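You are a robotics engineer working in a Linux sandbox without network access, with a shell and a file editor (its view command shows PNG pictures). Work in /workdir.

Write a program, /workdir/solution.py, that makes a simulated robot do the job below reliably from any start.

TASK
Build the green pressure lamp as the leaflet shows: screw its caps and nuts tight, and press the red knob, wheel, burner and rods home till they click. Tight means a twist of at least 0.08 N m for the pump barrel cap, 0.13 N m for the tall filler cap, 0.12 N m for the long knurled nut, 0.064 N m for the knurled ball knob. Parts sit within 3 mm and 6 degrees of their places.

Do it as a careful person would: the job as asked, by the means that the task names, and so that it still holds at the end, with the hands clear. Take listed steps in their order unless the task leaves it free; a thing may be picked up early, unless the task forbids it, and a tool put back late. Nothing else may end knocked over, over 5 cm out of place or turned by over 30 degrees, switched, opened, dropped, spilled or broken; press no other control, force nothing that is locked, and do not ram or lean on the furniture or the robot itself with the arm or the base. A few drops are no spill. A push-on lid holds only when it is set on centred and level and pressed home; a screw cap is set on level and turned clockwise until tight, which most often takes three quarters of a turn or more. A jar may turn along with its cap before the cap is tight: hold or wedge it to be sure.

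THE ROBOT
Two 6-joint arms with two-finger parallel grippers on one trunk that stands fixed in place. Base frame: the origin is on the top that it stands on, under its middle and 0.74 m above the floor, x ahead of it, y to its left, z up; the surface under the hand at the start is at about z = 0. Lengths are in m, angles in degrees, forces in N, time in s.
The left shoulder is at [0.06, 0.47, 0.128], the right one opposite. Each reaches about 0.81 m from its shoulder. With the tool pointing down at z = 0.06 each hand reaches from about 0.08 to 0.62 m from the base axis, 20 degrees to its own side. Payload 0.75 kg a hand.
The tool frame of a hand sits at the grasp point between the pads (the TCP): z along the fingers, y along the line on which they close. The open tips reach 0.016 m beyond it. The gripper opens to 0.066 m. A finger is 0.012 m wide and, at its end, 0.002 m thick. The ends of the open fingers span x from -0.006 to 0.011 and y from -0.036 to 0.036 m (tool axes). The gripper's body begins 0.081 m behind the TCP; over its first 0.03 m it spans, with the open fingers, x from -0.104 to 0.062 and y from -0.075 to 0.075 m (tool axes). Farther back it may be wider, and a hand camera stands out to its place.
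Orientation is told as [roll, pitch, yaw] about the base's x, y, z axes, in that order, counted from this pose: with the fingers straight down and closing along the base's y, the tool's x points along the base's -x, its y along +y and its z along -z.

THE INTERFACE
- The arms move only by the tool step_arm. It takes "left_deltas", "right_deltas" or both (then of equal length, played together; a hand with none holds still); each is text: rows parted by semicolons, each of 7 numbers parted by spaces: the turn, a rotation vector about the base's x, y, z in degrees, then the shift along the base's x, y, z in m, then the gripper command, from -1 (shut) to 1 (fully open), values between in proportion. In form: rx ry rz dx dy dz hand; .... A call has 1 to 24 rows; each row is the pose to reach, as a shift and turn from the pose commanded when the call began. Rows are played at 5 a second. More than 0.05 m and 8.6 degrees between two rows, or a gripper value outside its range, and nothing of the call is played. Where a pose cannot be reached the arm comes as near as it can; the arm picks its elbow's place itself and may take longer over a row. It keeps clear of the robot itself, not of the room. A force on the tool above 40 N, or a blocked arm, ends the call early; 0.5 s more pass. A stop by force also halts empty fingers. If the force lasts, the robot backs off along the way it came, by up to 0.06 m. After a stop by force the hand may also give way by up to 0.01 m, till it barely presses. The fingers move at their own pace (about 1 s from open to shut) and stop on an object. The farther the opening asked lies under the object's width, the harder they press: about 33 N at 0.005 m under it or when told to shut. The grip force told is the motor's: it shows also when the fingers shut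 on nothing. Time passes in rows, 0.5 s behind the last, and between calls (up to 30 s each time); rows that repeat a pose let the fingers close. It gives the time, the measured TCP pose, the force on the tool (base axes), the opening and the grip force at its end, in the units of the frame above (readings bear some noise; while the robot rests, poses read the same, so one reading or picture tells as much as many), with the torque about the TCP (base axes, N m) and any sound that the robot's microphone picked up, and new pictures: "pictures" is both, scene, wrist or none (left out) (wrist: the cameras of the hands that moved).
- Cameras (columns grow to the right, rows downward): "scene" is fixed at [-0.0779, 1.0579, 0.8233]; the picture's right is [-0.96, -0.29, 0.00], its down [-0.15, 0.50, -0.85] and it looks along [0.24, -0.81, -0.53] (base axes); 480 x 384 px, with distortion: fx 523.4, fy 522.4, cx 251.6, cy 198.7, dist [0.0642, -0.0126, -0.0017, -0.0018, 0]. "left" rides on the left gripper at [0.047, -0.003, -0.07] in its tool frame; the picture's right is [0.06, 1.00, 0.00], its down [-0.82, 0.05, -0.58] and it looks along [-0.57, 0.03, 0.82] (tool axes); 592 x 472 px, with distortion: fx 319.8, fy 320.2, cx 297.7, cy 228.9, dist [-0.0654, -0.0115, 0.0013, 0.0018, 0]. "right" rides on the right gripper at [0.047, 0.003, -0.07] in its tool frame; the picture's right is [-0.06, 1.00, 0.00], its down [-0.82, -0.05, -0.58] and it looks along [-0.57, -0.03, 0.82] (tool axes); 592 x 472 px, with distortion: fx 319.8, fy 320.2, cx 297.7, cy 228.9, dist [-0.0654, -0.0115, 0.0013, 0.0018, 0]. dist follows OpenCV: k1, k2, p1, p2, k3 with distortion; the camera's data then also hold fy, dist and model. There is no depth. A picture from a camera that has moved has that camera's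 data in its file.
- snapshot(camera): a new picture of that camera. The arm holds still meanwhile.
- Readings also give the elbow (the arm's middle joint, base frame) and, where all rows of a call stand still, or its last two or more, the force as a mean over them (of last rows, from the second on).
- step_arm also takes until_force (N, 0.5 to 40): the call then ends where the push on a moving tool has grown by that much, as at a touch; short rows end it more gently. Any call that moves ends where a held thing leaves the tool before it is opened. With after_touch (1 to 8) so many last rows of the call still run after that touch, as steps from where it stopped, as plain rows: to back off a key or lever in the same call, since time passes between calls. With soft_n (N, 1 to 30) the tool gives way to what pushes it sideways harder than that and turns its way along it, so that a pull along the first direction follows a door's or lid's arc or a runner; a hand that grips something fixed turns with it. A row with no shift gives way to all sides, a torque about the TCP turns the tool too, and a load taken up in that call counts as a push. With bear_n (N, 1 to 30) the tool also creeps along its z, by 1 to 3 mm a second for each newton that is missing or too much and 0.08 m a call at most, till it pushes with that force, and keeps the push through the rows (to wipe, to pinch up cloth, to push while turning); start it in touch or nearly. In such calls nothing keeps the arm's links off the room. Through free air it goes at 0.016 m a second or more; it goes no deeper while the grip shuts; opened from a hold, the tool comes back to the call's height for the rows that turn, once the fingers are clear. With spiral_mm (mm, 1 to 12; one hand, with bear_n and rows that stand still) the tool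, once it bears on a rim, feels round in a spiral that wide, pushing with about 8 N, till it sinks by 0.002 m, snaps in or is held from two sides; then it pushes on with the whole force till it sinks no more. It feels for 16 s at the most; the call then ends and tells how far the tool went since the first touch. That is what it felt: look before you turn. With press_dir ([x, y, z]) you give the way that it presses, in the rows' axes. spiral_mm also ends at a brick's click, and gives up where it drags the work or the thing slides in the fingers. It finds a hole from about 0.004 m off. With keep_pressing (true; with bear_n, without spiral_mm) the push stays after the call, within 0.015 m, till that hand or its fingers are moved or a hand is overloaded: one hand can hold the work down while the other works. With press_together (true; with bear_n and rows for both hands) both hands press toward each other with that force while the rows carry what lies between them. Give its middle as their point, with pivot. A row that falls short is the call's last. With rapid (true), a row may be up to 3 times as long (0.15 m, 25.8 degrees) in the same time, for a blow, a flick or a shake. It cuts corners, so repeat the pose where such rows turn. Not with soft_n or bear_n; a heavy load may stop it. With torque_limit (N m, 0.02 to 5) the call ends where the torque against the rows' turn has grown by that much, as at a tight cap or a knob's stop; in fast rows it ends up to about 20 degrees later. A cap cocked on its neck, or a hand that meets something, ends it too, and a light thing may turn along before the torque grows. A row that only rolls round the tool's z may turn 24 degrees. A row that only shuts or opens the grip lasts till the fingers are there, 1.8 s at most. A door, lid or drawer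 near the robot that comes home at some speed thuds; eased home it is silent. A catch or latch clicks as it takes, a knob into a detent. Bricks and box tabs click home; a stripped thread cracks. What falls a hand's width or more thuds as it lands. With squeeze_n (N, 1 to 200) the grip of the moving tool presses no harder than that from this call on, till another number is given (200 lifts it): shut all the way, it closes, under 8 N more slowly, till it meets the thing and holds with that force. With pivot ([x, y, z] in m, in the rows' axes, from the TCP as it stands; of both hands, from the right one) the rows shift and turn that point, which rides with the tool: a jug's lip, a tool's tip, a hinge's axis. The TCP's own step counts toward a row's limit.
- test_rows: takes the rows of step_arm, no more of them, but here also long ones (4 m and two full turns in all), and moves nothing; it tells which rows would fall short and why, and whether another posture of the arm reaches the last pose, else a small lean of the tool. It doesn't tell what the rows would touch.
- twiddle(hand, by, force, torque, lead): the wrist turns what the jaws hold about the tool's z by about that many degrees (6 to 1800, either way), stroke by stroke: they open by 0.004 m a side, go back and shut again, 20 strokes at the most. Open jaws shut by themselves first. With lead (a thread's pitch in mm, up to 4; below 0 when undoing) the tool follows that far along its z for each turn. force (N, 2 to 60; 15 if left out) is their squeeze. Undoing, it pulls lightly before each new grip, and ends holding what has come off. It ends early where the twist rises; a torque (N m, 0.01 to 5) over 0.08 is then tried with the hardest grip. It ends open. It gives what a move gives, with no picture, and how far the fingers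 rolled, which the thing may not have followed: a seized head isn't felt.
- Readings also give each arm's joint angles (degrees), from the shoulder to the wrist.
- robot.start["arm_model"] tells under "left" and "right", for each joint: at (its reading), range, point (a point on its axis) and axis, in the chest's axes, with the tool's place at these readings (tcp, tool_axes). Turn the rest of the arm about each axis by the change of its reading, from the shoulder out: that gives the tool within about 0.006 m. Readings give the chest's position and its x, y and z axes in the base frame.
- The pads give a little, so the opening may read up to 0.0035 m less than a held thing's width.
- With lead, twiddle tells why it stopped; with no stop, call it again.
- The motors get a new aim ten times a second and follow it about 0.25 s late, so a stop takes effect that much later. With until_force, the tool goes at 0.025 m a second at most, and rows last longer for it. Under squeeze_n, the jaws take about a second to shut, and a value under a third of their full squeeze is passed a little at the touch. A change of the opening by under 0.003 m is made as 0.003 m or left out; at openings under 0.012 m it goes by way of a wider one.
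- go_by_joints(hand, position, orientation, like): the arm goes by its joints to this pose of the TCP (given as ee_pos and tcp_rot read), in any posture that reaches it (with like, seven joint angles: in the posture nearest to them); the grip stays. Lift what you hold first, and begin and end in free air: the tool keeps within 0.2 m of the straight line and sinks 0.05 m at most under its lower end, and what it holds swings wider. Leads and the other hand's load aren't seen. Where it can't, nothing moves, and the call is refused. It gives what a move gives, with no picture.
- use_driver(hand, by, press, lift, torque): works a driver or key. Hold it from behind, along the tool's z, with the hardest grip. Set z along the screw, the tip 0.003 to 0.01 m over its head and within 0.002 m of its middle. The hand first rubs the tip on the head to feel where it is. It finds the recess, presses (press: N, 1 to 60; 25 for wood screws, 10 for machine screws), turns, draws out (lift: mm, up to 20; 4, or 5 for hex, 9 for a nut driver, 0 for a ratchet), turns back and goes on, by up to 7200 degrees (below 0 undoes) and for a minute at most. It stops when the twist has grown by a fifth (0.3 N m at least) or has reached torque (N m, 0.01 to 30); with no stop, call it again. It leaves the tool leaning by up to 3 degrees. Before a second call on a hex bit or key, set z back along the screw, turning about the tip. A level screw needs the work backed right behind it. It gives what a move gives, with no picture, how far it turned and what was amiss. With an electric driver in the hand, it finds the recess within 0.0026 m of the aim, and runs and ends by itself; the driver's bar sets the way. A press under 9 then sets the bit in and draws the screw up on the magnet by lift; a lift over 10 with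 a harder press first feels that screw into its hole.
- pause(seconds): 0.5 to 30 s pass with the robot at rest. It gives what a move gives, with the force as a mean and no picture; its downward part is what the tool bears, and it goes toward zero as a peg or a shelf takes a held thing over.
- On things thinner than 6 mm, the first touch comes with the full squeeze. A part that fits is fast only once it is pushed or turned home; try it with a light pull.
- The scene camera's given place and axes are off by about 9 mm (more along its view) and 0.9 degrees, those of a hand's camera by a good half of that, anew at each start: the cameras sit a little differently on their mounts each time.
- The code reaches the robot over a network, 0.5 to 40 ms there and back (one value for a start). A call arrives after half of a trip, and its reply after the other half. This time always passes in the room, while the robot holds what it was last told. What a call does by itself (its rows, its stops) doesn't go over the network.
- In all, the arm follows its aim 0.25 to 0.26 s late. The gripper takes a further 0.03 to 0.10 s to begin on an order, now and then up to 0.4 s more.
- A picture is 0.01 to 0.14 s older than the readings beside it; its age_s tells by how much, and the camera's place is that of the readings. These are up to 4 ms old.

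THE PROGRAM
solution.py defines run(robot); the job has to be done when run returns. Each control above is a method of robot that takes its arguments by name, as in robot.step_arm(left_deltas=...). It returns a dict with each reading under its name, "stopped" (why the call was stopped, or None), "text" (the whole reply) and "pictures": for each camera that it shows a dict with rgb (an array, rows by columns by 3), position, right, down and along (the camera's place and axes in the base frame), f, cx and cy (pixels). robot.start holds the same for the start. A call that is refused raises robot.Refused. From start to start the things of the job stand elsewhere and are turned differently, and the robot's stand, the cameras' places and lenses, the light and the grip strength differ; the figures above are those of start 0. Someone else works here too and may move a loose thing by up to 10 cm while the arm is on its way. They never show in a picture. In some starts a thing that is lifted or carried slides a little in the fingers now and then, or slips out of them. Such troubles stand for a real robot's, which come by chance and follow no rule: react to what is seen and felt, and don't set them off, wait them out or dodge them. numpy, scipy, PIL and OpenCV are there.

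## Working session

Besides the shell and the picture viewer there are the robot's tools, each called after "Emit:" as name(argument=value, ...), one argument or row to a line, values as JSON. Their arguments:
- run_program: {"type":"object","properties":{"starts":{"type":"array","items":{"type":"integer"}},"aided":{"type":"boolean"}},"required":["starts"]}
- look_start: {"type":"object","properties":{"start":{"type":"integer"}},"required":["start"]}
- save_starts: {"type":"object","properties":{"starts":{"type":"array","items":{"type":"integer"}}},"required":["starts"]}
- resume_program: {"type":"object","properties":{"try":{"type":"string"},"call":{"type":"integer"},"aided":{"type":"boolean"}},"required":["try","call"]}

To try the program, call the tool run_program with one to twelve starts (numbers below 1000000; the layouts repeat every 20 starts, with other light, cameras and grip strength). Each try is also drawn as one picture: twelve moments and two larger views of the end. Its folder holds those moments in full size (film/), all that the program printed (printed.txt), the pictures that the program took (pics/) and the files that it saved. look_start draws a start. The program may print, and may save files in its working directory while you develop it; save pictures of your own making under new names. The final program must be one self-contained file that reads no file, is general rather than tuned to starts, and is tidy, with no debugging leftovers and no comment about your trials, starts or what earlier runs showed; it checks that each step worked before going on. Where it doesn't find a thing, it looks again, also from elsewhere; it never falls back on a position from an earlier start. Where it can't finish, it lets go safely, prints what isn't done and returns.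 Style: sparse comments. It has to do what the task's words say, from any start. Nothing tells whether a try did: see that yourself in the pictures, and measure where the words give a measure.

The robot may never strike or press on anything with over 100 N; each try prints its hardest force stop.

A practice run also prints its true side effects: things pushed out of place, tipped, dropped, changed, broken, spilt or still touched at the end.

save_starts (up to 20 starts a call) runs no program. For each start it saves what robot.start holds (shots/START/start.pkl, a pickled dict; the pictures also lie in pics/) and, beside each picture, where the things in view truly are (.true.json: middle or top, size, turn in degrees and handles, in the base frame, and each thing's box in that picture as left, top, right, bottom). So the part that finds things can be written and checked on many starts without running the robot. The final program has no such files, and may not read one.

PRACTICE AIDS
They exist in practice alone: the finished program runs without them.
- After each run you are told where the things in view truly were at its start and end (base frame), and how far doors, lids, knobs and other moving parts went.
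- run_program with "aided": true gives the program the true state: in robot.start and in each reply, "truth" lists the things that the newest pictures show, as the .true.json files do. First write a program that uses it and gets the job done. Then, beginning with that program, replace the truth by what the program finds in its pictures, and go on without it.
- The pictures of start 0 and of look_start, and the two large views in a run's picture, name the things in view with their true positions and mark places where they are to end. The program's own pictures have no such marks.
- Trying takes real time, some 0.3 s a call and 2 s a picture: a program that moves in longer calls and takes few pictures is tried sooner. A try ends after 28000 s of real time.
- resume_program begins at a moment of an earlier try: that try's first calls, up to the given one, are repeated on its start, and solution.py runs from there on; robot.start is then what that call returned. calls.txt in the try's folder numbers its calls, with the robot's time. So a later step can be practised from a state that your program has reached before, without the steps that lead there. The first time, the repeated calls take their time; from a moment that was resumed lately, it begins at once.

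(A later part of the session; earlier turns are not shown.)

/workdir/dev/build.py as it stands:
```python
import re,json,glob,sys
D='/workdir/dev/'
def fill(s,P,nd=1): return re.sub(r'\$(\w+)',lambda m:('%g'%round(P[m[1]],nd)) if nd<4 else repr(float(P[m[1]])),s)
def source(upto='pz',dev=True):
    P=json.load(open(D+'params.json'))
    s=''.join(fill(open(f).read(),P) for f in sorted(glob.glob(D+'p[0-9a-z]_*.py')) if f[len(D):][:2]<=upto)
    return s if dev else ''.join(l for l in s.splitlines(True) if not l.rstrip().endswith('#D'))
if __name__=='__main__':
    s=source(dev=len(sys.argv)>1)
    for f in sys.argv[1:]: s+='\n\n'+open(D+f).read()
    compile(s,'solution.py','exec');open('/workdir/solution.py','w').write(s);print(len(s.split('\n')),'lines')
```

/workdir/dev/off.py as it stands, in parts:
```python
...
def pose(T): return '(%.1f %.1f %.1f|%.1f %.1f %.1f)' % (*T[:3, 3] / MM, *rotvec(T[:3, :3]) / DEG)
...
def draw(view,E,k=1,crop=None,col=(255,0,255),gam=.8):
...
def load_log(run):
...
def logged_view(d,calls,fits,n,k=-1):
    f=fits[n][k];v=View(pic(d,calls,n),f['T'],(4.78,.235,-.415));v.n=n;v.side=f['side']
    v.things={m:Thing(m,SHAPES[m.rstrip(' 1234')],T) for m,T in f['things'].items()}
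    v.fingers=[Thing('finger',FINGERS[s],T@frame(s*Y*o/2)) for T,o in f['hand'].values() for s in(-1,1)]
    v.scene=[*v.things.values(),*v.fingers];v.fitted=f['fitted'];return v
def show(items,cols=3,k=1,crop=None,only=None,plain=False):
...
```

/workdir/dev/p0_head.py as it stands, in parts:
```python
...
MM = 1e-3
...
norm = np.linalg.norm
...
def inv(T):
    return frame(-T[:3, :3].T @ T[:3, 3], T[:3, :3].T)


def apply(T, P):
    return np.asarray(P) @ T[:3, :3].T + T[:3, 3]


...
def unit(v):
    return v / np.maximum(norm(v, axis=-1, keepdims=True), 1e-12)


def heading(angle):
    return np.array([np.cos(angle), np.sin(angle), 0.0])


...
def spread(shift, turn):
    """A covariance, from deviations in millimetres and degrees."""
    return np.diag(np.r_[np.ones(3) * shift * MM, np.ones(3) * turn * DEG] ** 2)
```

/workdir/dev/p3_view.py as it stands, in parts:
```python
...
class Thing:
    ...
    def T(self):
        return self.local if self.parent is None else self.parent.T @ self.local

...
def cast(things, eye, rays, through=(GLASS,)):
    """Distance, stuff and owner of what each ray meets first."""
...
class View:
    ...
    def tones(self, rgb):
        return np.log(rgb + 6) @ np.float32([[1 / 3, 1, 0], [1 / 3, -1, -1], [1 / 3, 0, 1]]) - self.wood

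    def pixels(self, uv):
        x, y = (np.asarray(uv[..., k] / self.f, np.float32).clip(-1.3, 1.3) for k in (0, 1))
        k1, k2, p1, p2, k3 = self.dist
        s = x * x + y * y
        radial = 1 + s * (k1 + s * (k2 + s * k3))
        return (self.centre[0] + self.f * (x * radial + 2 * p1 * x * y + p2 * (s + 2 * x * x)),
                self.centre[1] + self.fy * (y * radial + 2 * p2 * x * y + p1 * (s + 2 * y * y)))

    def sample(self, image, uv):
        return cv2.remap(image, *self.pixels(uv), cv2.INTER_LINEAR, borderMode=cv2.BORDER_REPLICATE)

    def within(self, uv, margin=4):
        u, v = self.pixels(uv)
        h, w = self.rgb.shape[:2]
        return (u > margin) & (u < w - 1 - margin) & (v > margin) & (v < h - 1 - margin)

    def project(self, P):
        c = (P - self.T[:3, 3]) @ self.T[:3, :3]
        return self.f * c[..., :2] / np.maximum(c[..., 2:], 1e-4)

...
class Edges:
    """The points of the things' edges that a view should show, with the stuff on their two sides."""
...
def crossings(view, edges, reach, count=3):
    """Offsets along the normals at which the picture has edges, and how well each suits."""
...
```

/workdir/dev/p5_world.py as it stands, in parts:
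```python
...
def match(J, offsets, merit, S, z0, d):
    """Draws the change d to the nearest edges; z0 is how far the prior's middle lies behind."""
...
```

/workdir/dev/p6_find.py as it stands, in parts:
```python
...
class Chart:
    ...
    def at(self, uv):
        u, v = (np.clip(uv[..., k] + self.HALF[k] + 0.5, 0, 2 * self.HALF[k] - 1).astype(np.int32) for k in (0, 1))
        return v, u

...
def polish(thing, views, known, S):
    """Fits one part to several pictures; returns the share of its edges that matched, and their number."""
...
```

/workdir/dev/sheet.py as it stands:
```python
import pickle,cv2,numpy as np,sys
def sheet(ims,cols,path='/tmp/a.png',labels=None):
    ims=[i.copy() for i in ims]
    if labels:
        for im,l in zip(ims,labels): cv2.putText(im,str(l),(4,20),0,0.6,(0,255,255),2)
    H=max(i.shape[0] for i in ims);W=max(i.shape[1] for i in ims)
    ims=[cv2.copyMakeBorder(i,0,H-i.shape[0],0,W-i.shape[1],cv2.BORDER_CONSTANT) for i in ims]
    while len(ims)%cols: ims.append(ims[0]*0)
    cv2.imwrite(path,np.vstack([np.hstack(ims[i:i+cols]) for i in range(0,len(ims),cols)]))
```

```bash
cd /workdir/dev; R=015 /tmp/seg 48 "plate" | grep -v creep | cut -c1-170 | head -70; grep -h "RESULT\|TROUBLE" /workdir/runs/015_start48/out.txt | cut -c1-150
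```

```text
639/651   plan plate left to tank (0.0 0.0 110.2|0.0 0.0 0.0) cost 1.8 = 0.7 + 1.1 lean -20 turn 75>75 [ -60.   23.   77.  -17.   68. -116.] total 1.8
639/651   watch 54 best 0.77 own 0.05 far 0.17
642/660   fit l642 22 0.23 [632] cam 1.3 
642/660   fit l642 8 0.00 [] cam 0.0 
642/660   fit l642 22 0.23 [637] cam 1.5 
642/660   fit l642 22 0.23 [637] cam 1.7 
642/660   fit l642 22 0.23 [640] cam 1.7 
642/660   fit l642 22 0.23 [641] cam 1.8 
642/660   fit l642 22 0.23 [640] cam 1.8 
642/660   fit l642 22 0.23 [640] cam 1.8 
642/660   fit l642 ['plate'] 0.19 [692] cam 0.5 plate 0.7
642/660   fit l642 ['plate'] 0.19 [697] cam 0.1 plate 1.3
642/660   fit l642 ['plate'] 0.19 [697] cam 0.0 plate 1.3
642/660 TROUBLE the plate is not where it was 
647/669   fit l647 21 0.42 [1038] cam 0.6 
647/669   fit l647 8 0.58 [250] cam 0.4 tank 2.1 plunger 2.1 knob 2.1 strainer 2.0 wheel 2.0 pump cap 2.1 filler cap 2.0 collar 2.0
647/669   fit l647 21 0.42 [1030] cam 0.6 tank 1.5 plunger 1.5 knob 1.5 strainer 1.5 wheel 1.6 pump cap 1.5 filler cap 1.5 collar 1.5
649/673   fit l649 21 0.34 [658] cam 0.5 
649/673   fit l649 8 0.44 [84] cam 0.1 tank 0.6 strainer 1.1 wheel 1.0 filler cap 1.1 collar 0.6
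649/673   fit l649 21 0.35 [657] cam 0.9 tank 0.8 plunger 0.8 knob 0.8 strainer 0.7 wheel 0.8 pump cap 0.8 filler cap 0.7 collar 0.8
649/673   fit l649 21 0.35 [658] cam 0.9 tank 0.9 plunger 0.9 knob 0.9 strainer 1.0 wheel 1.1 pump cap 0.9 filler cap 1.0 collar 0.9
649/673   fit l649 21 0.34 [658] cam 1.0 tank 1.1 plunger 1.1 knob 1.1 strainer 1.2 wheel 1.4 pump cap 1.1 filler cap 1.2 collar 1.1
649/673   fit l649 21 0.33 [658] cam 0.9 tank 1.2 plunger 1.2 knob 1.2 strainer 1.3 wheel 1.5 pump cap 1.2 filler cap 1.3 collar 1.2
649/673   fit l649 21 0.33 [658] cam 0.9 tank 1.2 plunger 1.2 knob 1.2 strainer 1.3 wheel 1.5 pump cap 1.2 filler cap 1.3 collar 1.2
649/673   fit l649 21 0.33 [658] cam 1.0 tank 1.2 plunger 1.2 knob 1.2 strainer 1.3 wheel 1.5 pump cap 1.2 filler cap 1.3 collar 1.2
651/676   fit l651 21 0.34 [551] cam 0.3 
651/676   fit l651 8 0.47 [47] cam 0.2 tank 1.5 plunger 2.0 knob 2.0 strainer 1.4 wheel 0.7 pump cap 2.0 filler cap 1.4 collar 1.4
651/676   fit l651 21 0.35 [550] cam 0.3 plunger 0.5 knob 0.5 pump cap 0.5
651/676   fit l651 21 0.35 [551] cam 0.6 tank 1.2 plunger 1.2 knob 1.2 strainer 1.3 wheel 0.6 pump cap 1.2 filler cap 1.3 collar 1.1
651/676   fit l651 21 0.34 [551] cam 0.9 tank 1.6 plunger 1.6 knob 1.6 strainer 1.8 wheel 0.9 pump cap 1.6 filler cap 1.8 collar 1.6
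651/676   fit l651 21 0.34 [551] cam 1.2 tank 1.7 plunger 1.7 knob 1.7 strainer 2.0 wheel 0.9 pump cap 1.7 filler cap 2.0 collar 1.7
651/676   fit l651 21 0.34 [551] cam 1.2 tank 1.7 plunger 1.7 knob 1.7 strainer 2.0 wheel 0.9 pump cap 1.7 filler cap 2.0 collar 1.7
651/676   fit l651 21 0.34 [551] cam 1.3 tank 1.7 plunger 1.7 knob 1.7 strainer 2.1 wheel 0.9 pump cap 1.7 filler cap 2.1 collar 1.7
651/676   find plate 0.06 (110.1 174.9 24.7|-179.8 -0.5 0.7) plate -0.17 (110.1 174.8 21.9|-0.0 0.4 -0.0) plate -0.17 (110.1 174.8 21.9|-0.0 0.4 -0.0)
653/686   fit l653 21 0.37 [507] cam 0.3 
653/686   fit l653 8 0.47 [102] cam 0.2 tank 0.8 strainer 1.2 wheel 1.0 filler cap 1.2 collar 0.8
653/686   fit l653 21 0.37 [506] cam 0.3 tank 1.2 plunger 1.2 knob 1.2 strainer 1.1 wheel 1.2 pump cap 1.2 filler cap 1.1 collar 1.1
653/686   inspect plate [0.45] [307.] [0.12] (110.2 174.6 24.6|-180.0 -0.1 0.7)
655/690   fit r655 21 0.62 [586] cam 0.5 
655/690   inspect plate [0.56] [612.] [0.23] (110.2 174.5 24.6|-179.7 -0.4 0.5)
655/690 TROUBLE no grasp serves for the plate 
659/694   fit l659 21 0.35 [405] cam 0.1 
659/694   fit l659 8 0.41 [81] cam 0.2 tank 1.8 plunger 1.9 knob 1.9 strainer 2.0 wheel 2.4 pump cap 1.9 filler cap 2.0 collar 1.8
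659/694   fit l659 21 0.35 [404] cam 0.2 plunger 0.8 knob 0.8 wheel 0.8 pump cap 0.8
659/694   fit l659 21 0.35 [405] cam 0.5 
659/694   fit l659 21 0.35 [405] cam 0.7 tank 0.7 plunger 0.7 knob 0.7 strainer 0.6 wheel 0.7 pump cap 0.7 filler cap 0.6 collar 0.7
659/694   fit l659 21 0.35 [405] cam 0.9 tank 1.8 plunger 2.0 knob 2.0 strainer 1.7 wheel 2.1 pump cap 2.0 filler cap 1.7 collar 1.8
659/694   fit l659 21 0.35 [405] cam 0.9 tank 1.8 plunger 2.0 knob 2.0 strainer 1.7 wheel 2.1 pump cap 2.0 filler cap 1.7 collar 1.8
659/694   fit l659 21 0.34 [405] cam 1.0 tank 2.3 plunger 2.7 knob 2.7 strainer 2.2 wheel 3.1 pump cap 2.7 filler cap 2.2 collar 2.2
659/694   inspect plate [0.45] [307.] [0.12] (110.0 174.4 24.6|-180.0 -0.1 0.6)
661/696   fit r661 21 0.62 [562] cam 0.2 
661/696   inspect plate [0.57] [607.] [0.24] (110.0 174.5 24.7|-179.8 -0.2 0.5)
661/696 TROUBLE no grasp serves for the plate 
665/700   fit l665 21 0.36 [449] cam 0.2 
665/700   fit l665 8 0.45 [88] cam 0.3 tank 2.3 plunger 2.5 knob 2.5 strainer 2.3 wheel 3.0 pump cap 2.5 filler cap 2.3 collar 2.3
665/700   fit l665 21 0.36 [448] cam 0.6 strainer 0.7 filler cap 0.7
665/700   fit l665 21 0.36 [449] cam 0.5 
665/700   fit l665 21 0.36 [449] cam 0.9 tank 1.7 plunger 1.7 knob 1.7 strainer 1.7 wheel 1.7 pump cap 1.7 filler cap 1.7 collar 1.7
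665/700   fit l665 21 0.36 [449] cam 1.7 tank 3.2 plunger 3.2 knob 3.2 strainer 3.2 wheel 3.4 pump cap 3.2 filler cap 3.2 collar 3.1
665/700   fit l665 21 0.36 [449] cam 1.7 tank 3.2 plunger 3.2 knob 3.2 strainer 3.2 wheel 3.4 pump cap 3.2 filler cap 3.2 collar 3.1
665/700   fit l665 21 0.35 [449] cam 1.9 tank 3.5 plunger 3.6 knob 3.6 strainer 3.6 wheel 4.1 pump cap 3.6 filler cap 3.6 collar 3.5
665/700   inspect plate [0.46] [301.] [0.13] (110.4 174.4 24.6|180.0 0.1 -0.6)
667/701   fit r667 21 0.62 [563] cam 0.1 
667/701   inspect plate [0.55] [608.] [0.22] (110.2 174.5 24.7|-179.9 -0.4 0.4)
667/701 TROUBLE no grasp serves for the plate 
671/705   fit l671 21 0.37 [421] cam 0.1 
671/705   fit l671 8 0.43 [77] cam 0.2 tank 1.3 plunger 1.3 knob 1.3 strainer 1.4 wheel 1.7 pump cap 1.3 filler cap 1.4 collar 1.3
671/705   fit l671 21 0.37 [421] cam 0.2 tank 0.6 plunger 0.8 knob 0.8 strainer 0.5 wheel 0.8 pump cap 0.8 filler cap 0.5 collar 0.6
671/705   inspect plate [0.47] [297.] [0.14] (110.2 174.5 24.4|-180.0 -0.1 0.6)
673/706   fit r673 21 0.62 [577] cam 0.1 
71/91 RESULT plunger True 56s (0.1 -57.7 28.4|-0.2 -0.0 -15.5) []
223/252 RESULT pump cap True 161s (0.0 -58.0 67.8|0.1 0.5 -74.4) []
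300/322 RESULT knob True 70s (-0.2 -57.8 86.6|-1.3 -1.9 -60.5) ['heard: snap']
349/366 RESULT strainer True 44s (-0.2 58.5 67.0|0.7 0.0 -90.1) []
422/430 RESULT wheel True 64s (-58.3 0.7 76.5|2.0 -2.0 -0.5) ['heard: snap']
570/595 RESULT filler cap True 166s (-0.1 58.6 69.4|2.0 -0.3 15.0) []
639/651 RESULT collar True 56s (0.4 -0.7 64.2|-0.2 -0.1 90.4) []
642/660 TROUBLE the plate is not where it was 
655/690 TROUBLE no grasp serves for the plate 
661/696 TROUBLE no grasp serves for the plate 
667/701 TROUBLE no grasp serves for the plate 
673/706 TROUBLE no grasp serves for the plate 
679/711 TROUBLE no grasp serves for the plate 
681/714 RESULT plate False 64s (110.2 174.5 24.8|-179.9 -0.3 0.4) []
```

```bash
cd /workdir/dev; cat > /tmp/v.py <<'E'
from off import *
show([('015_start48',[642,653])],2,1.5,plain=True)
E
OMP_NUM_THREADS=1 PYTHONPATH=$PYTHONPATH:. python /tmp/v.py
```

```text
(no output)
```

View /tmp/a.png

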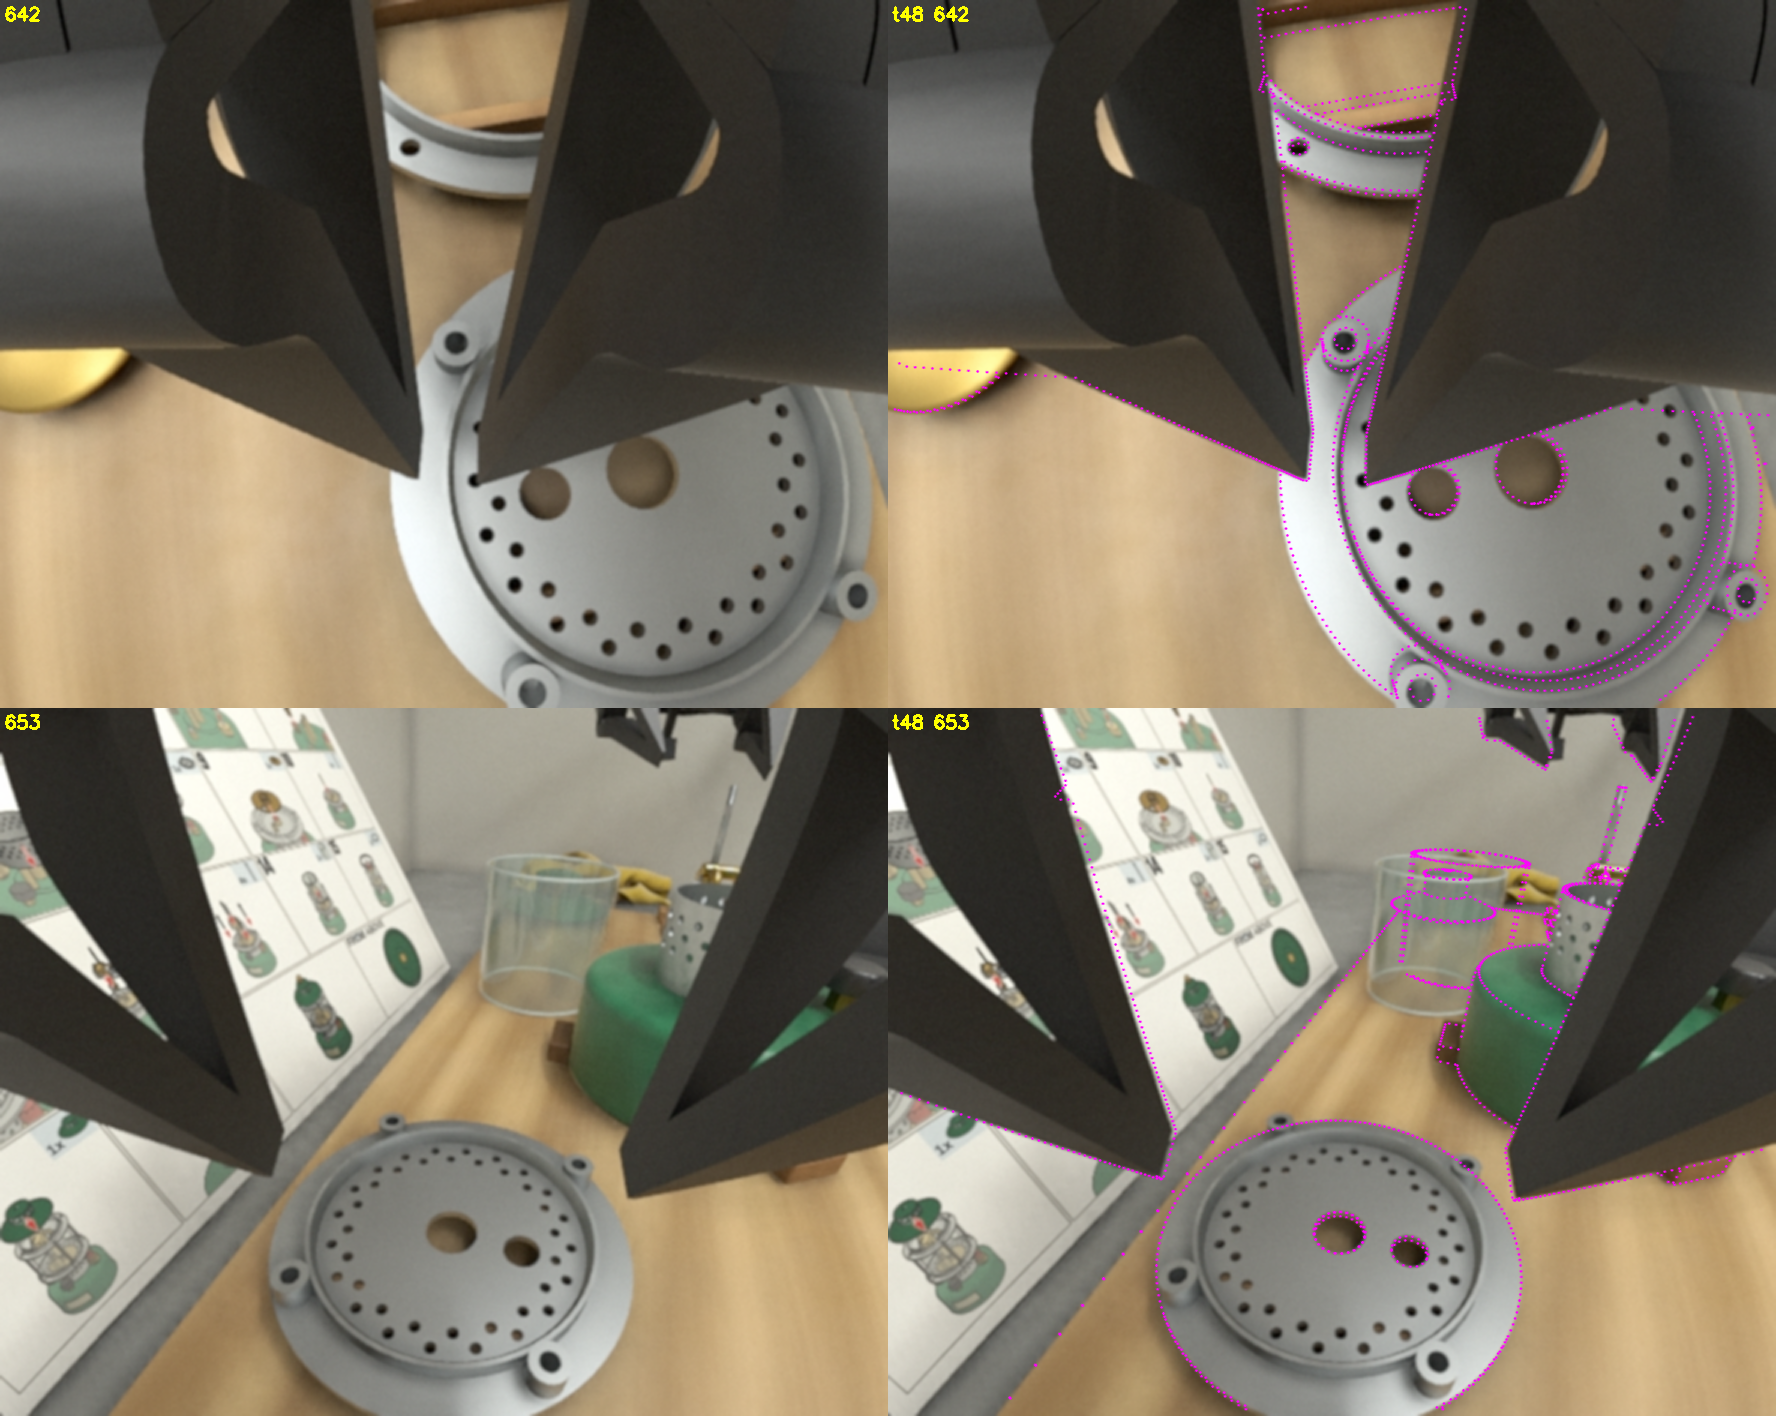

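```bash
cd /workdir/dev; cat > /tmp/v.py <<'E'
import re,glob,collections,numpy as np
D=collections.defaultdict(list)
for f in sorted(glob.glob('/workdir/runs/015_start*/out.txt')):
    last=None
    for l in open(f):
        m=re.match(r"\S+\s+fit (\S+) \['([^']+)'\] (\S+) \[(.*?)\]",l)
        if m:
            key=(m[1],m[2])
            if key!=last: D[m[2].rstrip(' 1234'),'two' if 'l' in m[1] and 'r' in m[1] else 'one'].append((float(m[3]),f[-10:-8],m[1]))
            last=key
for k,v in sorted(D.items()):
    s=np.array([a[0] for a in v]);print('%-11s %s n=%3d'%(*k,len(s)),np.percentile(s,[5,25,50,90]).round(2),' '.join('%.2f:%s:%s'%a for a in sorted(v)[:4]))
E
python /tmp/v.py
```

```text
baffle      one n= 22 [0.61 0.66 0.72 0.79] 0.61:41:l702 0.61:42:l692 0.63:53:l682 0.64:46:l679
baffle      two n= 58 [0.53 0.54 0.58 0.68] 0.26:54:r690l691 0.52:42:r727l728 0.52:53:r706l707 0.53:41:r721l722
ball        one n= 24 [0.33 0.41 0.51 0.6 ] 0.30:49:r2200 0.33:49:r2198 0.34:49:r2075 0.37:49:r2077
ball        two n=189 [0.3  0.44 0.48 0.52] 0.09:54:l2031r2032 0.11:54:l2051r2052 0.12:54:l2003r2004 0.13:54:l2014r2015
burner      one n= 45 [0.37 0.42 0.45 0.55] 0.34:43:r1108 0.34:53:r1031 0.37:53:r973 0.37:53:r975
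burner      two n= 98 [0.38 0.41 0.44 0.52] 0.33:53:l1051r1052 0.36:53:l999r1000 0.38:42:l1054r1055 0.38:42:l1059r1060
collar      one n= 24 [0.58 0.6  0.63 0.7 ] 0.58:42:l583 0.58:43:l594 0.58:53:l568 0.58:53:l570
collar      two n= 84 [0.64 0.68 0.69 0.72] 0.58:42:r643l644 0.62:41:r657l658 0.63:40:r632l633 0.63:53:r626l627
filler cap  one n= 36 [0.44 0.49 0.53 0.6 ] 0.36:46:l480 0.42:48:l486 0.45:40:l478 0.46:50:r424
filler cap  two n=169 [0.45 0.51 0.55 0.62] 0.38:42:r560l561 0.40:54:l532r533 0.41:42:r530l531 0.42:42:r520l521
generator   one n= 22 [0.75 0.76 0.77 0.79] 0.75:40:r733 0.75:45:r737 0.75:49:r726 0.75:50:r704
generator   two n= 57 [0.55 0.58 0.61 0.66] 0.54:43:l771r772 0.54:43:l776r777 0.54:43:l781r782 0.55:45:l759r760
globe       one n= 16 [0.44 0.48 0.52 0.6 ] 0.42:40:r1461 0.45:41:r1471 0.46:40:r1463 0.46:54:r1488
globe       two n= 69 [0.39 0.44 0.48 0.56] 0.33:43:l1614r1615 0.38:43:l1598r1599 0.38:53:l1518r1519 0.39:42:l1532r1533
hood        one n= 14 [0.47 0.53 0.58 0.66] 0.46:49:r1748 0.48:49:r1750 0.52:41:r1642 0.52:53:r1624
hood        two n= 45 [0.39 0.5  0.54 0.6 ] 0.08:42:l1697r1698 0.33:40:l1702r1703 0.38:49:l1762r1763 0.41:41:l1653r1654
knob        one n= 35 [0.37 0.47 0.58 0.67] 0.01:42:r215 0.36:53:r273 0.38:45:r276 0.40:40:r280
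knob        two n= 70 [0.44 0.5  0.54 0.66] 0.40:45:l247r248 0.40:50:l258r259 0.40:50:l262r263 0.44:44:l304r305
nut         one n= 41 [0.45 0.51 0.57 0.66] 0.40:43:r846 0.42:43:r844 0.45:43:r925 0.47:44:r840
nut         two n=243 [0.38 0.45 0.48 0.6 ] 0.31:53:l960r961 0.32:46:l994r995 0.34:50:l815r816 0.35:50:l838r839
plate       one n= 23 [0.42 0.44 0.46 0.5 ] 0.19:48:l642 0.42:40:l638 0.42:42:l649 0.43:45:l653
plate       two n= 57 [0.2  0.45 0.47 0.49] 0.18:43:r675l676 0.18:43:r680l681 0.19:45:r675l676 0.20:43:r670l671
plunger     one n= 24 [0.64 0.67 0.68 0.73] 0.63:54:r31 0.64:48:r31 0.65:44:r31 0.65:48:r33
plunger     two n= 61 [0.5  0.52 0.54 0.71] 0.45:42:l47r48 0.49:45:l48r49 0.50:40:l47r48 0.50:42:l44r45
pump cap    one n= 36 [0.52 0.54 0.57 0.61] 0.48:43:r148 0.51:50:r149 0.52:44:r80 0.52:45:r146
pump cap    two n=184 [0.43 0.51 0.53 0.59] 0.40:42:l155r156 0.40:42:l162r163 0.42:42:l181r182 0.42:42:l206r207
ring        one n= 18 [0.49 0.58 0.59 0.61] 0.17:44:l1632 0.55:42:l1581 0.58:41:l1565 0.58:42:l1583
ring        two n= 51 [0.32 0.48 0.52 0.59] 0.21:42:r1650l1651 0.24:42:r1634l1635 0.24:44:r1671l1672 0.41:40:r1629l1630
rod         one n=139 [0.48 0.67 0.74 0.8 ] 0.19:43:r1296 0.24:45:r1174 0.29:43:r1334 0.31:53:l1370
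rod         two n=298 [0.57 0.65 0.69 0.75] 0.19:45:l1195r1196 0.25:46:r1170l1171 0.29:50:r1247l1248 0.35:50:r1252l1253
strainer    one n= 24 [0.72 0.75 0.76 0.81] 0.68:44:r308 0.72:43:r316 0.72:44:r310 0.74:43:r318
strainer    two n= 61 [0.63 0.66 0.67 0.75] 0.59:50:l328r329 0.62:41:l328r329 0.62:44:l343r344 0.63:42:l336r337
tank        one n=  3 [0.57 0.59 0.61 0.68] 0.57:43:r14 0.61:44:r14 0.70:44:r75
wheel       one n= 37 [0.36 0.47 0.58 0.65] 0.04:53:r340 0.34:40:r351 0.37:40:r349 0.37:46:r394
wheel       two n= 76 [0.48 0.52 0.54 0.61] 0.41:45:l399r400 0.43:42:l415r416 0.45:48:l421r422 0.46:44:l413r414
```

```bash
cd /workdir/dev; R=015 /tmp/seg 43 "plate" | grep -v creep | cut -c1-170 | head -50; cat > /tmp/v.py <<'E'
from off import *
show([('015_start43',[675,676]),('015_start45',[675,676])],2,1.3)
E
OMP_NUM_THREADS=1 PYTHONPATH=$PYTHONPATH:. python /tmp/v.py
```

```text
650/664   plan plate left to tank (0.0 0.0 110.2|0.0 0.0 0.0) cost 1.6 = 0.7 + 1.0 lean -20 turn 75>75 [ -58.   23.   78.  -22.   68. -116.] total 1.6
650/664   watch 61 best 0.76 own 0.04 far 0.17
653/673   fit l653 22 0.48 [644] cam 0.5 
653/673   fit l653 ['plate'] 0.47 [746] cam 0.0 
653/673   fit l653 ['plate'] 0.46 [746] cam 0.0 
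653/673   fit l653 ['plate'] 0.46 [746] cam 0.0 
655/674   fit l655 22 0.46 [515] cam 0.2 
655/674   fit l655 ['plate'] 0.45 [581] cam 0.0 
655/674   fit l655 ['plate'] 0.45 [581] cam 0.0 
655/674   fit l655 ['plate'] 0.45 [581] cam 0.0 
664/681    at grasp (0.4 -1.2 0.9|0.1 0.6 -0.3)
665/682    gripped opening 2.0 [ 6.1 -4.5 12.4]
668/684   fit r667 21 0.56 [668] cam 0.3 
668/684   fit l668 21 0.51 [89] cam 0.1 
668/684   fit r667 ['finger', 'finger'] 0.21 [84] cam 0.0 
668/684   fit r667l668 ['plate'] 0.27 [289, 375] cam 0.0 plate 2.0
668/684   fit r667l668 ['plate'] 0.27 [290, 379] cam 0.0 plate 2.1
668/684   fit r667l668 ['plate'] 0.33 [288, 410] cam 0.0 plate 3.9
668/684    observe plate False (109.1 178.2 53.9|0.8 1.0 0.3) local (-1.6 -51.8 19.1|-99.1 128.7 -18.0)
668/684    swings [0.09 0.08 0.08 0.09 0.11 0.16 0.28 0.28 0.25 0.24 0.19 0.15 0.11]
671/689   fit r670 21 0.37 [591] cam 0.0 
671/689   fit r670 8 0.43 [228] cam 0.0 
671/689   fit r670 21 0.37 [591] cam 0.2 
671/689   fit l671 21 0.63 [116] cam 0.5 
671/689   fit r670 ['finger', 'finger'] 0.10 [48] cam 0.0 
671/689   fit r670l671 ['plate'] 0.20 [767, 377] cam 0.0 plate 3.0
671/689   fit r670l671 ['plate'] 0.22 [767, 395] cam 0.0 plate 3.7
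671/689   fit r670l671 ['plate'] 0.27 [797, 407] cam 0.1 plate 4.3
671/689    observe plate False (4.0 4.3 155.5|-0.0 0.3 -11.0) local (-1.6 -51.8 19.1|-99.1 128.7 -18.0)
671/689    swings [0.07 0.07 0.07 0.07 0.08 0.1  0.19 0.27 0.21 0.2  0.16 0.12 0.11]
676/693   fit r675 21 0.36 [419] cam 0.0 
676/693   fit r675 8 0.42 [169] cam 0.0 
676/693   fit r675 21 0.36 [420] cam 0.5 
676/693   fit r675 21 0.36 [419] cam 0.4 tank 0.5 plunger 0.5 wheel 0.6 pump cap 0.5 collar 0.5 knob 0.5 filler cap 0.5 strainer 0.5
676/693   fit r675 21 0.36 [419] cam 0.7 tank 0.9 plunger 0.9 wheel 1.0 pump cap 0.9 collar 0.9 knob 0.9 filler cap 0.9 strainer 0.9
676/693   fit r675 21 0.35 [419] cam 1.0 tank 1.2 plunger 1.2 wheel 1.4 pump cap 1.2 collar 1.2 knob 1.2 filler cap 1.2 strainer 1.2
676/693   fit r675 21 0.35 [419] cam 1.0 tank 1.2 plunger 1.2 wheel 1.4 pump cap 1.2 collar 1.2 knob 1.2 filler cap 1.2 strainer 1.2
676/693   fit r675 21 0.35 [419] cam 1.0 tank 1.3 plunger 1.3 wheel 1.5 pump cap 1.3 collar 1.2 knob 1.3 filler cap 1.3 strainer 1.3
676/693   fit l676 21 0.57 [119] cam 0.2 
676/693   fit r675 ['finger', 'finger'] 0.19 [42] cam 0.0 
676/693   fit r675l676 ['plate'] 0.18 [768, 390] cam 0.1 plate 2.1
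676/693   fit r675l676 ['plate'] 0.20 [777, 378] cam 0.0 plate 3.2
676/693   fit r675l676 ['plate'] 0.27 [800, 411] cam 0.1 plate 4.2
676/693    observe plate False (3.1 4.9 148.7|-0.5 -0.0 -11.5) local (-1.6 -51.8 19.1|-99.1 128.7 -18.0)
681/696   fit r680 21 0.38 [317] cam 0.0 
681/696   fit r680 8 0.27 [116] cam 0.1 tank 0.6 plunger 0.7 pump cap 0.8 collar 0.6 knob 0.8 filler cap 0.8 strainer 0.9
681/696   fit r680 21 0.38 [323] cam 0.9 tank 0.8 plunger 0.8 wheel 0.8 pump cap 0.8 collar 0.8 knob 0.8 filler cap 0.8 strainer 0.8
681/696   fit l681 21 0.51 [130] cam 0.2 
681/696   fit r680 ['finger', 'finger'] 0.14 [45] cam 0.0 
681/696   fit r680l681 ['plate'] 0.18 [766, 359] cam 0.0 plate 2.1
```

View /tmp/a.png

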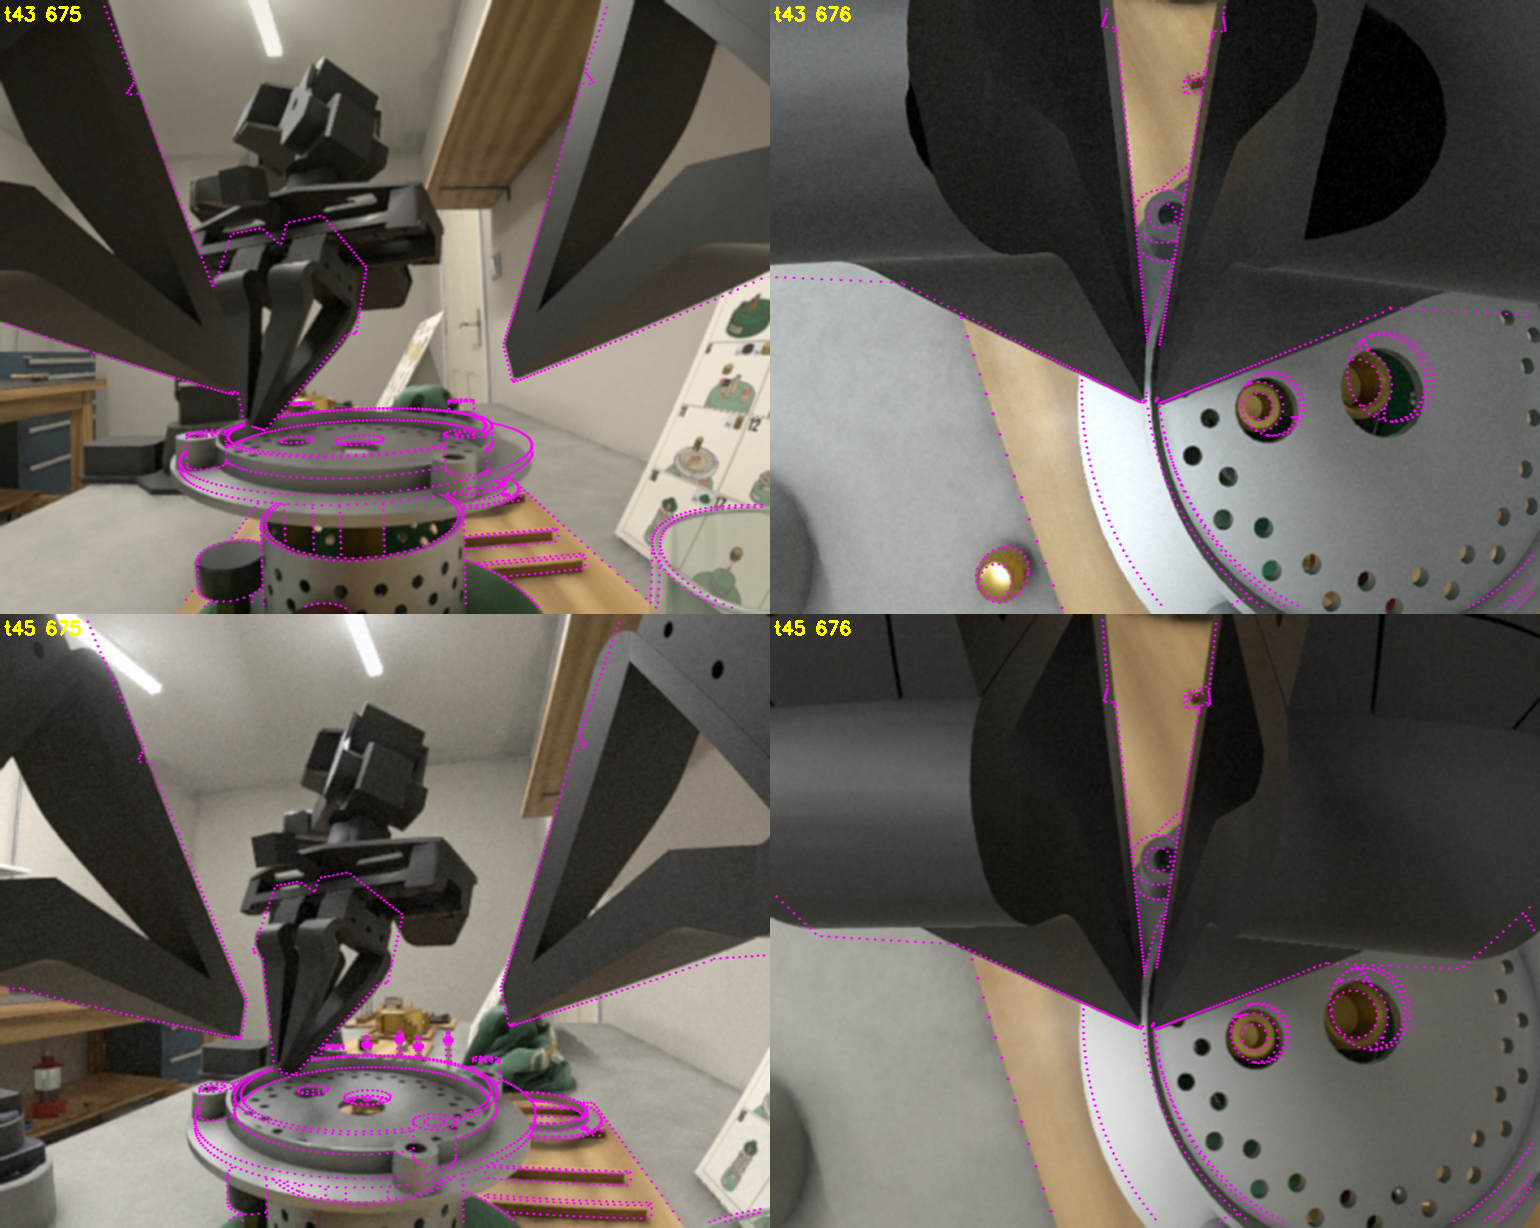

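```bash
cd /workdir/runs; for s in 015_start*; do echo -n "$s: "; grep "observe.*False" $s/out.txt | awk '{split($1,a,"/"); printf "%s@%s ", $3, a[1]}'; echo; done; grep -h "TROUBLE" 015_start*/out.txt | cut -d' ' -f2- | sort | uniq -c | sort -rn | cut -c1-120
```

```text
015_start40: 
015_start41: 
015_start42: 
015_start43: plate@668 plate@671 plate@676 plate@681 plate@690 
015_start44: 
015_start45: plate@663 plate@666 plate@671 plate@676 rod@1196 
015_start46: rod@1171 
015_start48: 
015_start49: 
015_start50: 
015_start53: 
015_start54: ball@1993 ball@2004 ball@2015 ball@2032 ball@2042 ball@2052 ball@2081 ball@2106 ball@2122 ball@2125 
      7 TROUBLE no grasp serves for the rod 1 
      5 TROUBLE no grasp serves for the plate 
      4 TROUBLE the hood is nowhere to be seen 
      4 TROUBLE the ball does not go on 
      4 TROUBLE no grasp serves for the ring 
      3 TROUBLE the left arm was stopped 
      3 TROUBLE no grasp serves for the rod 2 
      2 TROUBLE the rod 2 is not where it was 
      2 TROUBLE the rod 2 does not click 
      2 TROUBLE the rod 1 is not where it was 
      2 TROUBLE the rod 1 does not click 
      2 TROUBLE the fingers do not get round the ball 
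      2 TROUBLE the ball is not where it was 
      1 TROUBLE the wheel is not where it was 
      1 TROUBLE the right arm was stopped on its way 
      1 TROUBLE the right arm cannot reach that far 
      1 TROUBLE the plate is not where it was 
      1 TROUBLE the knob is not where it was 
      1 TROUBLE the hood is not where it was 
      1 TROUBLE the globe is nowhere to be seen 
      1 TROUBLE the globe has slipped out 
```

```bash
cd /workdir/dev; cat > /tmp/v.py <<'E'
from off import *
for run in sorted(glob.glob('/workdir/runs/015_start*')):
    run=os.path.basename(run)
    d,calls,fits=load_log(run)
    ns=[n for n in fits if any(f['fitted']==['plate'] for f in fits[n])][:4]
    o=[]
    for n in ns[:1]+ns[2:3]:
        v=logged_view(d,calls,fits,n);p=v.things['plate']
        P=apply(p.T,[r*MM*heading(a)+Z*.0025 for r in(20,35,58,62) for a in np.arange(24)*np.pi/12]);eye=v.T[:3,3];uv=v.project(P)
        seen=v.within(uv)&(cast(v.scene,eye,unit(P-eye))[0]>norm(P-eye,axis=1)-.5*MM)
        t=v.tones(v.sample(v.rgb,uv[None])[0])[seen]
        o.append('%s%d wood %s plate %s'%(v.side[0],n,v.wood,np.median(t,0)))
    print(run[-2:],*o)
E
OMP_NUM_THREADS=1 PYTHONPATH=$PYTHONPATH:. python /tmp/v.py
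```

```text
40 l636 wood [ 5.01  0.21 -0.36] plate [-0.19 -0.18  0.26] r649 wood [ 4.61  0.21 -0.4 ] plate [ 0.03 -0.21  0.31]
41 l661 wood [ 5.02  0.18 -0.32] plate [-0.24 -0.18  0.27] r671 wood [ 4.78  0.23 -0.41] plate [-0.19 -0.2   0.34]
42 l647 wood [ 5.08  0.22 -0.32] plate [-0.24 -0.18  0.26] r660 wood [ 4.94  0.22 -0.39] plate [-0.3  -0.19  0.3 ]
43 l653 wood [ 5.03  0.16 -0.31] plate [-0.25 -0.19  0.3 ] r667 wood [ 4.78  0.23 -0.41] plate [-0.31 -0.19  0.3 ]
44 l616 wood [ 4.96  0.22 -0.36] plate [-0.23 -0.19  0.28] r629 wood [ 4.95  0.25 -0.41] plate [-0.32 -0.19  0.32]
45 l651 wood [ 4.95  0.19 -0.33] plate [-0.27 -0.19  0.27] r662 wood [ 4.78  0.23 -0.41] plate [-0.32 -0.21  0.33]
46 l629 wood [ 5.    0.22 -0.31] plate [-0.21 -0.19  0.27] r644 wood [ 4.89  0.23 -0.37] plate [-0.33 -0.19  0.3 ]
48 l642 wood [ 5.02  0.18 -0.32] plate [-0.16 -0.18  0.27]
49 l619 wood [ 5.08  0.21 -0.33] plate [-0.23 -0.18  0.26] r633 wood [ 4.72  0.22 -0.37] plate [-0.15 -0.19  0.28]
50 l610 wood [ 5.1   0.24 -0.36] plate [-0.27 -0.18  0.26] r623 wood [ 4.56  0.25 -0.4 ] plate [ 0.03 -0.19  0.27]
53 l630 wood [ 4.86  0.2  -0.32] plate [-0.29 -0.18  0.27] r644 wood [ 4.77  0.23 -0.42] plate [-0.19 -0.21  0.34]
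54 l621 wood [ 5.05  0.23 -0.38] plate [-0.24 -0.18  0.29] r635 wood [ 4.67  0.24 -0.4 ] plate [-0.23 -0.2   0.32]
```

```bash
cd /workdir/dev; cat > /tmp/v.py <<'E'
from off import *
ims=[]
for run,n in(('015_start48',642),('015_start43',653)):
    d,calls,fits=load_log(run);v=logged_view(d,calls,fits,n);p=v.things['plate']
    E=Edges(v,[p],v.scene,4);off,mer=crossings(v,E,4)
    w=mer*np.exp(-.5*(off/.6)**2);h=w.sum(1)/(w.sum(1)+.15)
    im=np.ascontiguousarray(draw(v,None,3)[::-1,::-1]);u,vv=v.pixels(E.uv)
    for a,b,c in zip(u,vv,h): cv2.circle(im,(int((a+.5)*3*16-8),int((b+.5)*3*16-8)),24,(0,int(255*c),int(255*(1-c))),-1,cv2.LINE_AA,4)
    ims.append(im[::-1,::-1][560:,740:]);print(h.mean(),mer[:,0].mean())
    for sh in(1,3,10):
        g=p.at(p.T);print(polish(g,[type('V',(View,),{})and (setattr(v,'hands',v.fingers) or v)],[],spread(sh,sh)),pose(inv(p.T)@g.T))
sheet(ims,2)
E
OMP_NUM_THREADS=1 PYTHONPATH=$PYTHONPATH:. python /tmp/v.py
```

```text
0.24834693115334935 0.635819
(np.float64(0.45791878410222064), 797) (-0.3 -1.1 -0.7|0.4 -0.1 -0.1)
(np.float64(0.45800581112005184), 797) (-0.3 -1.1 -0.7|0.4 -0.2 -0.1)
(np.float64(0.4583436259298402), 797) (-0.3 -1.1 -0.7|0.4 -0.1 -0.1)
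0.4815286236147754 0.6700173
(np.float64(0.4778685295984954), 847) (0.1 -0.0 -0.2|-0.1 -0.1 -0.0)
(np.float64(0.4775682716436032), 846) (0.1 -0.0 -0.2|-0.1 -0.1 -0.0)
(np.float64(0.4773437068844515), 846) (0.1 -0.0 -0.2|-0.1 -0.1 -0.0)
```

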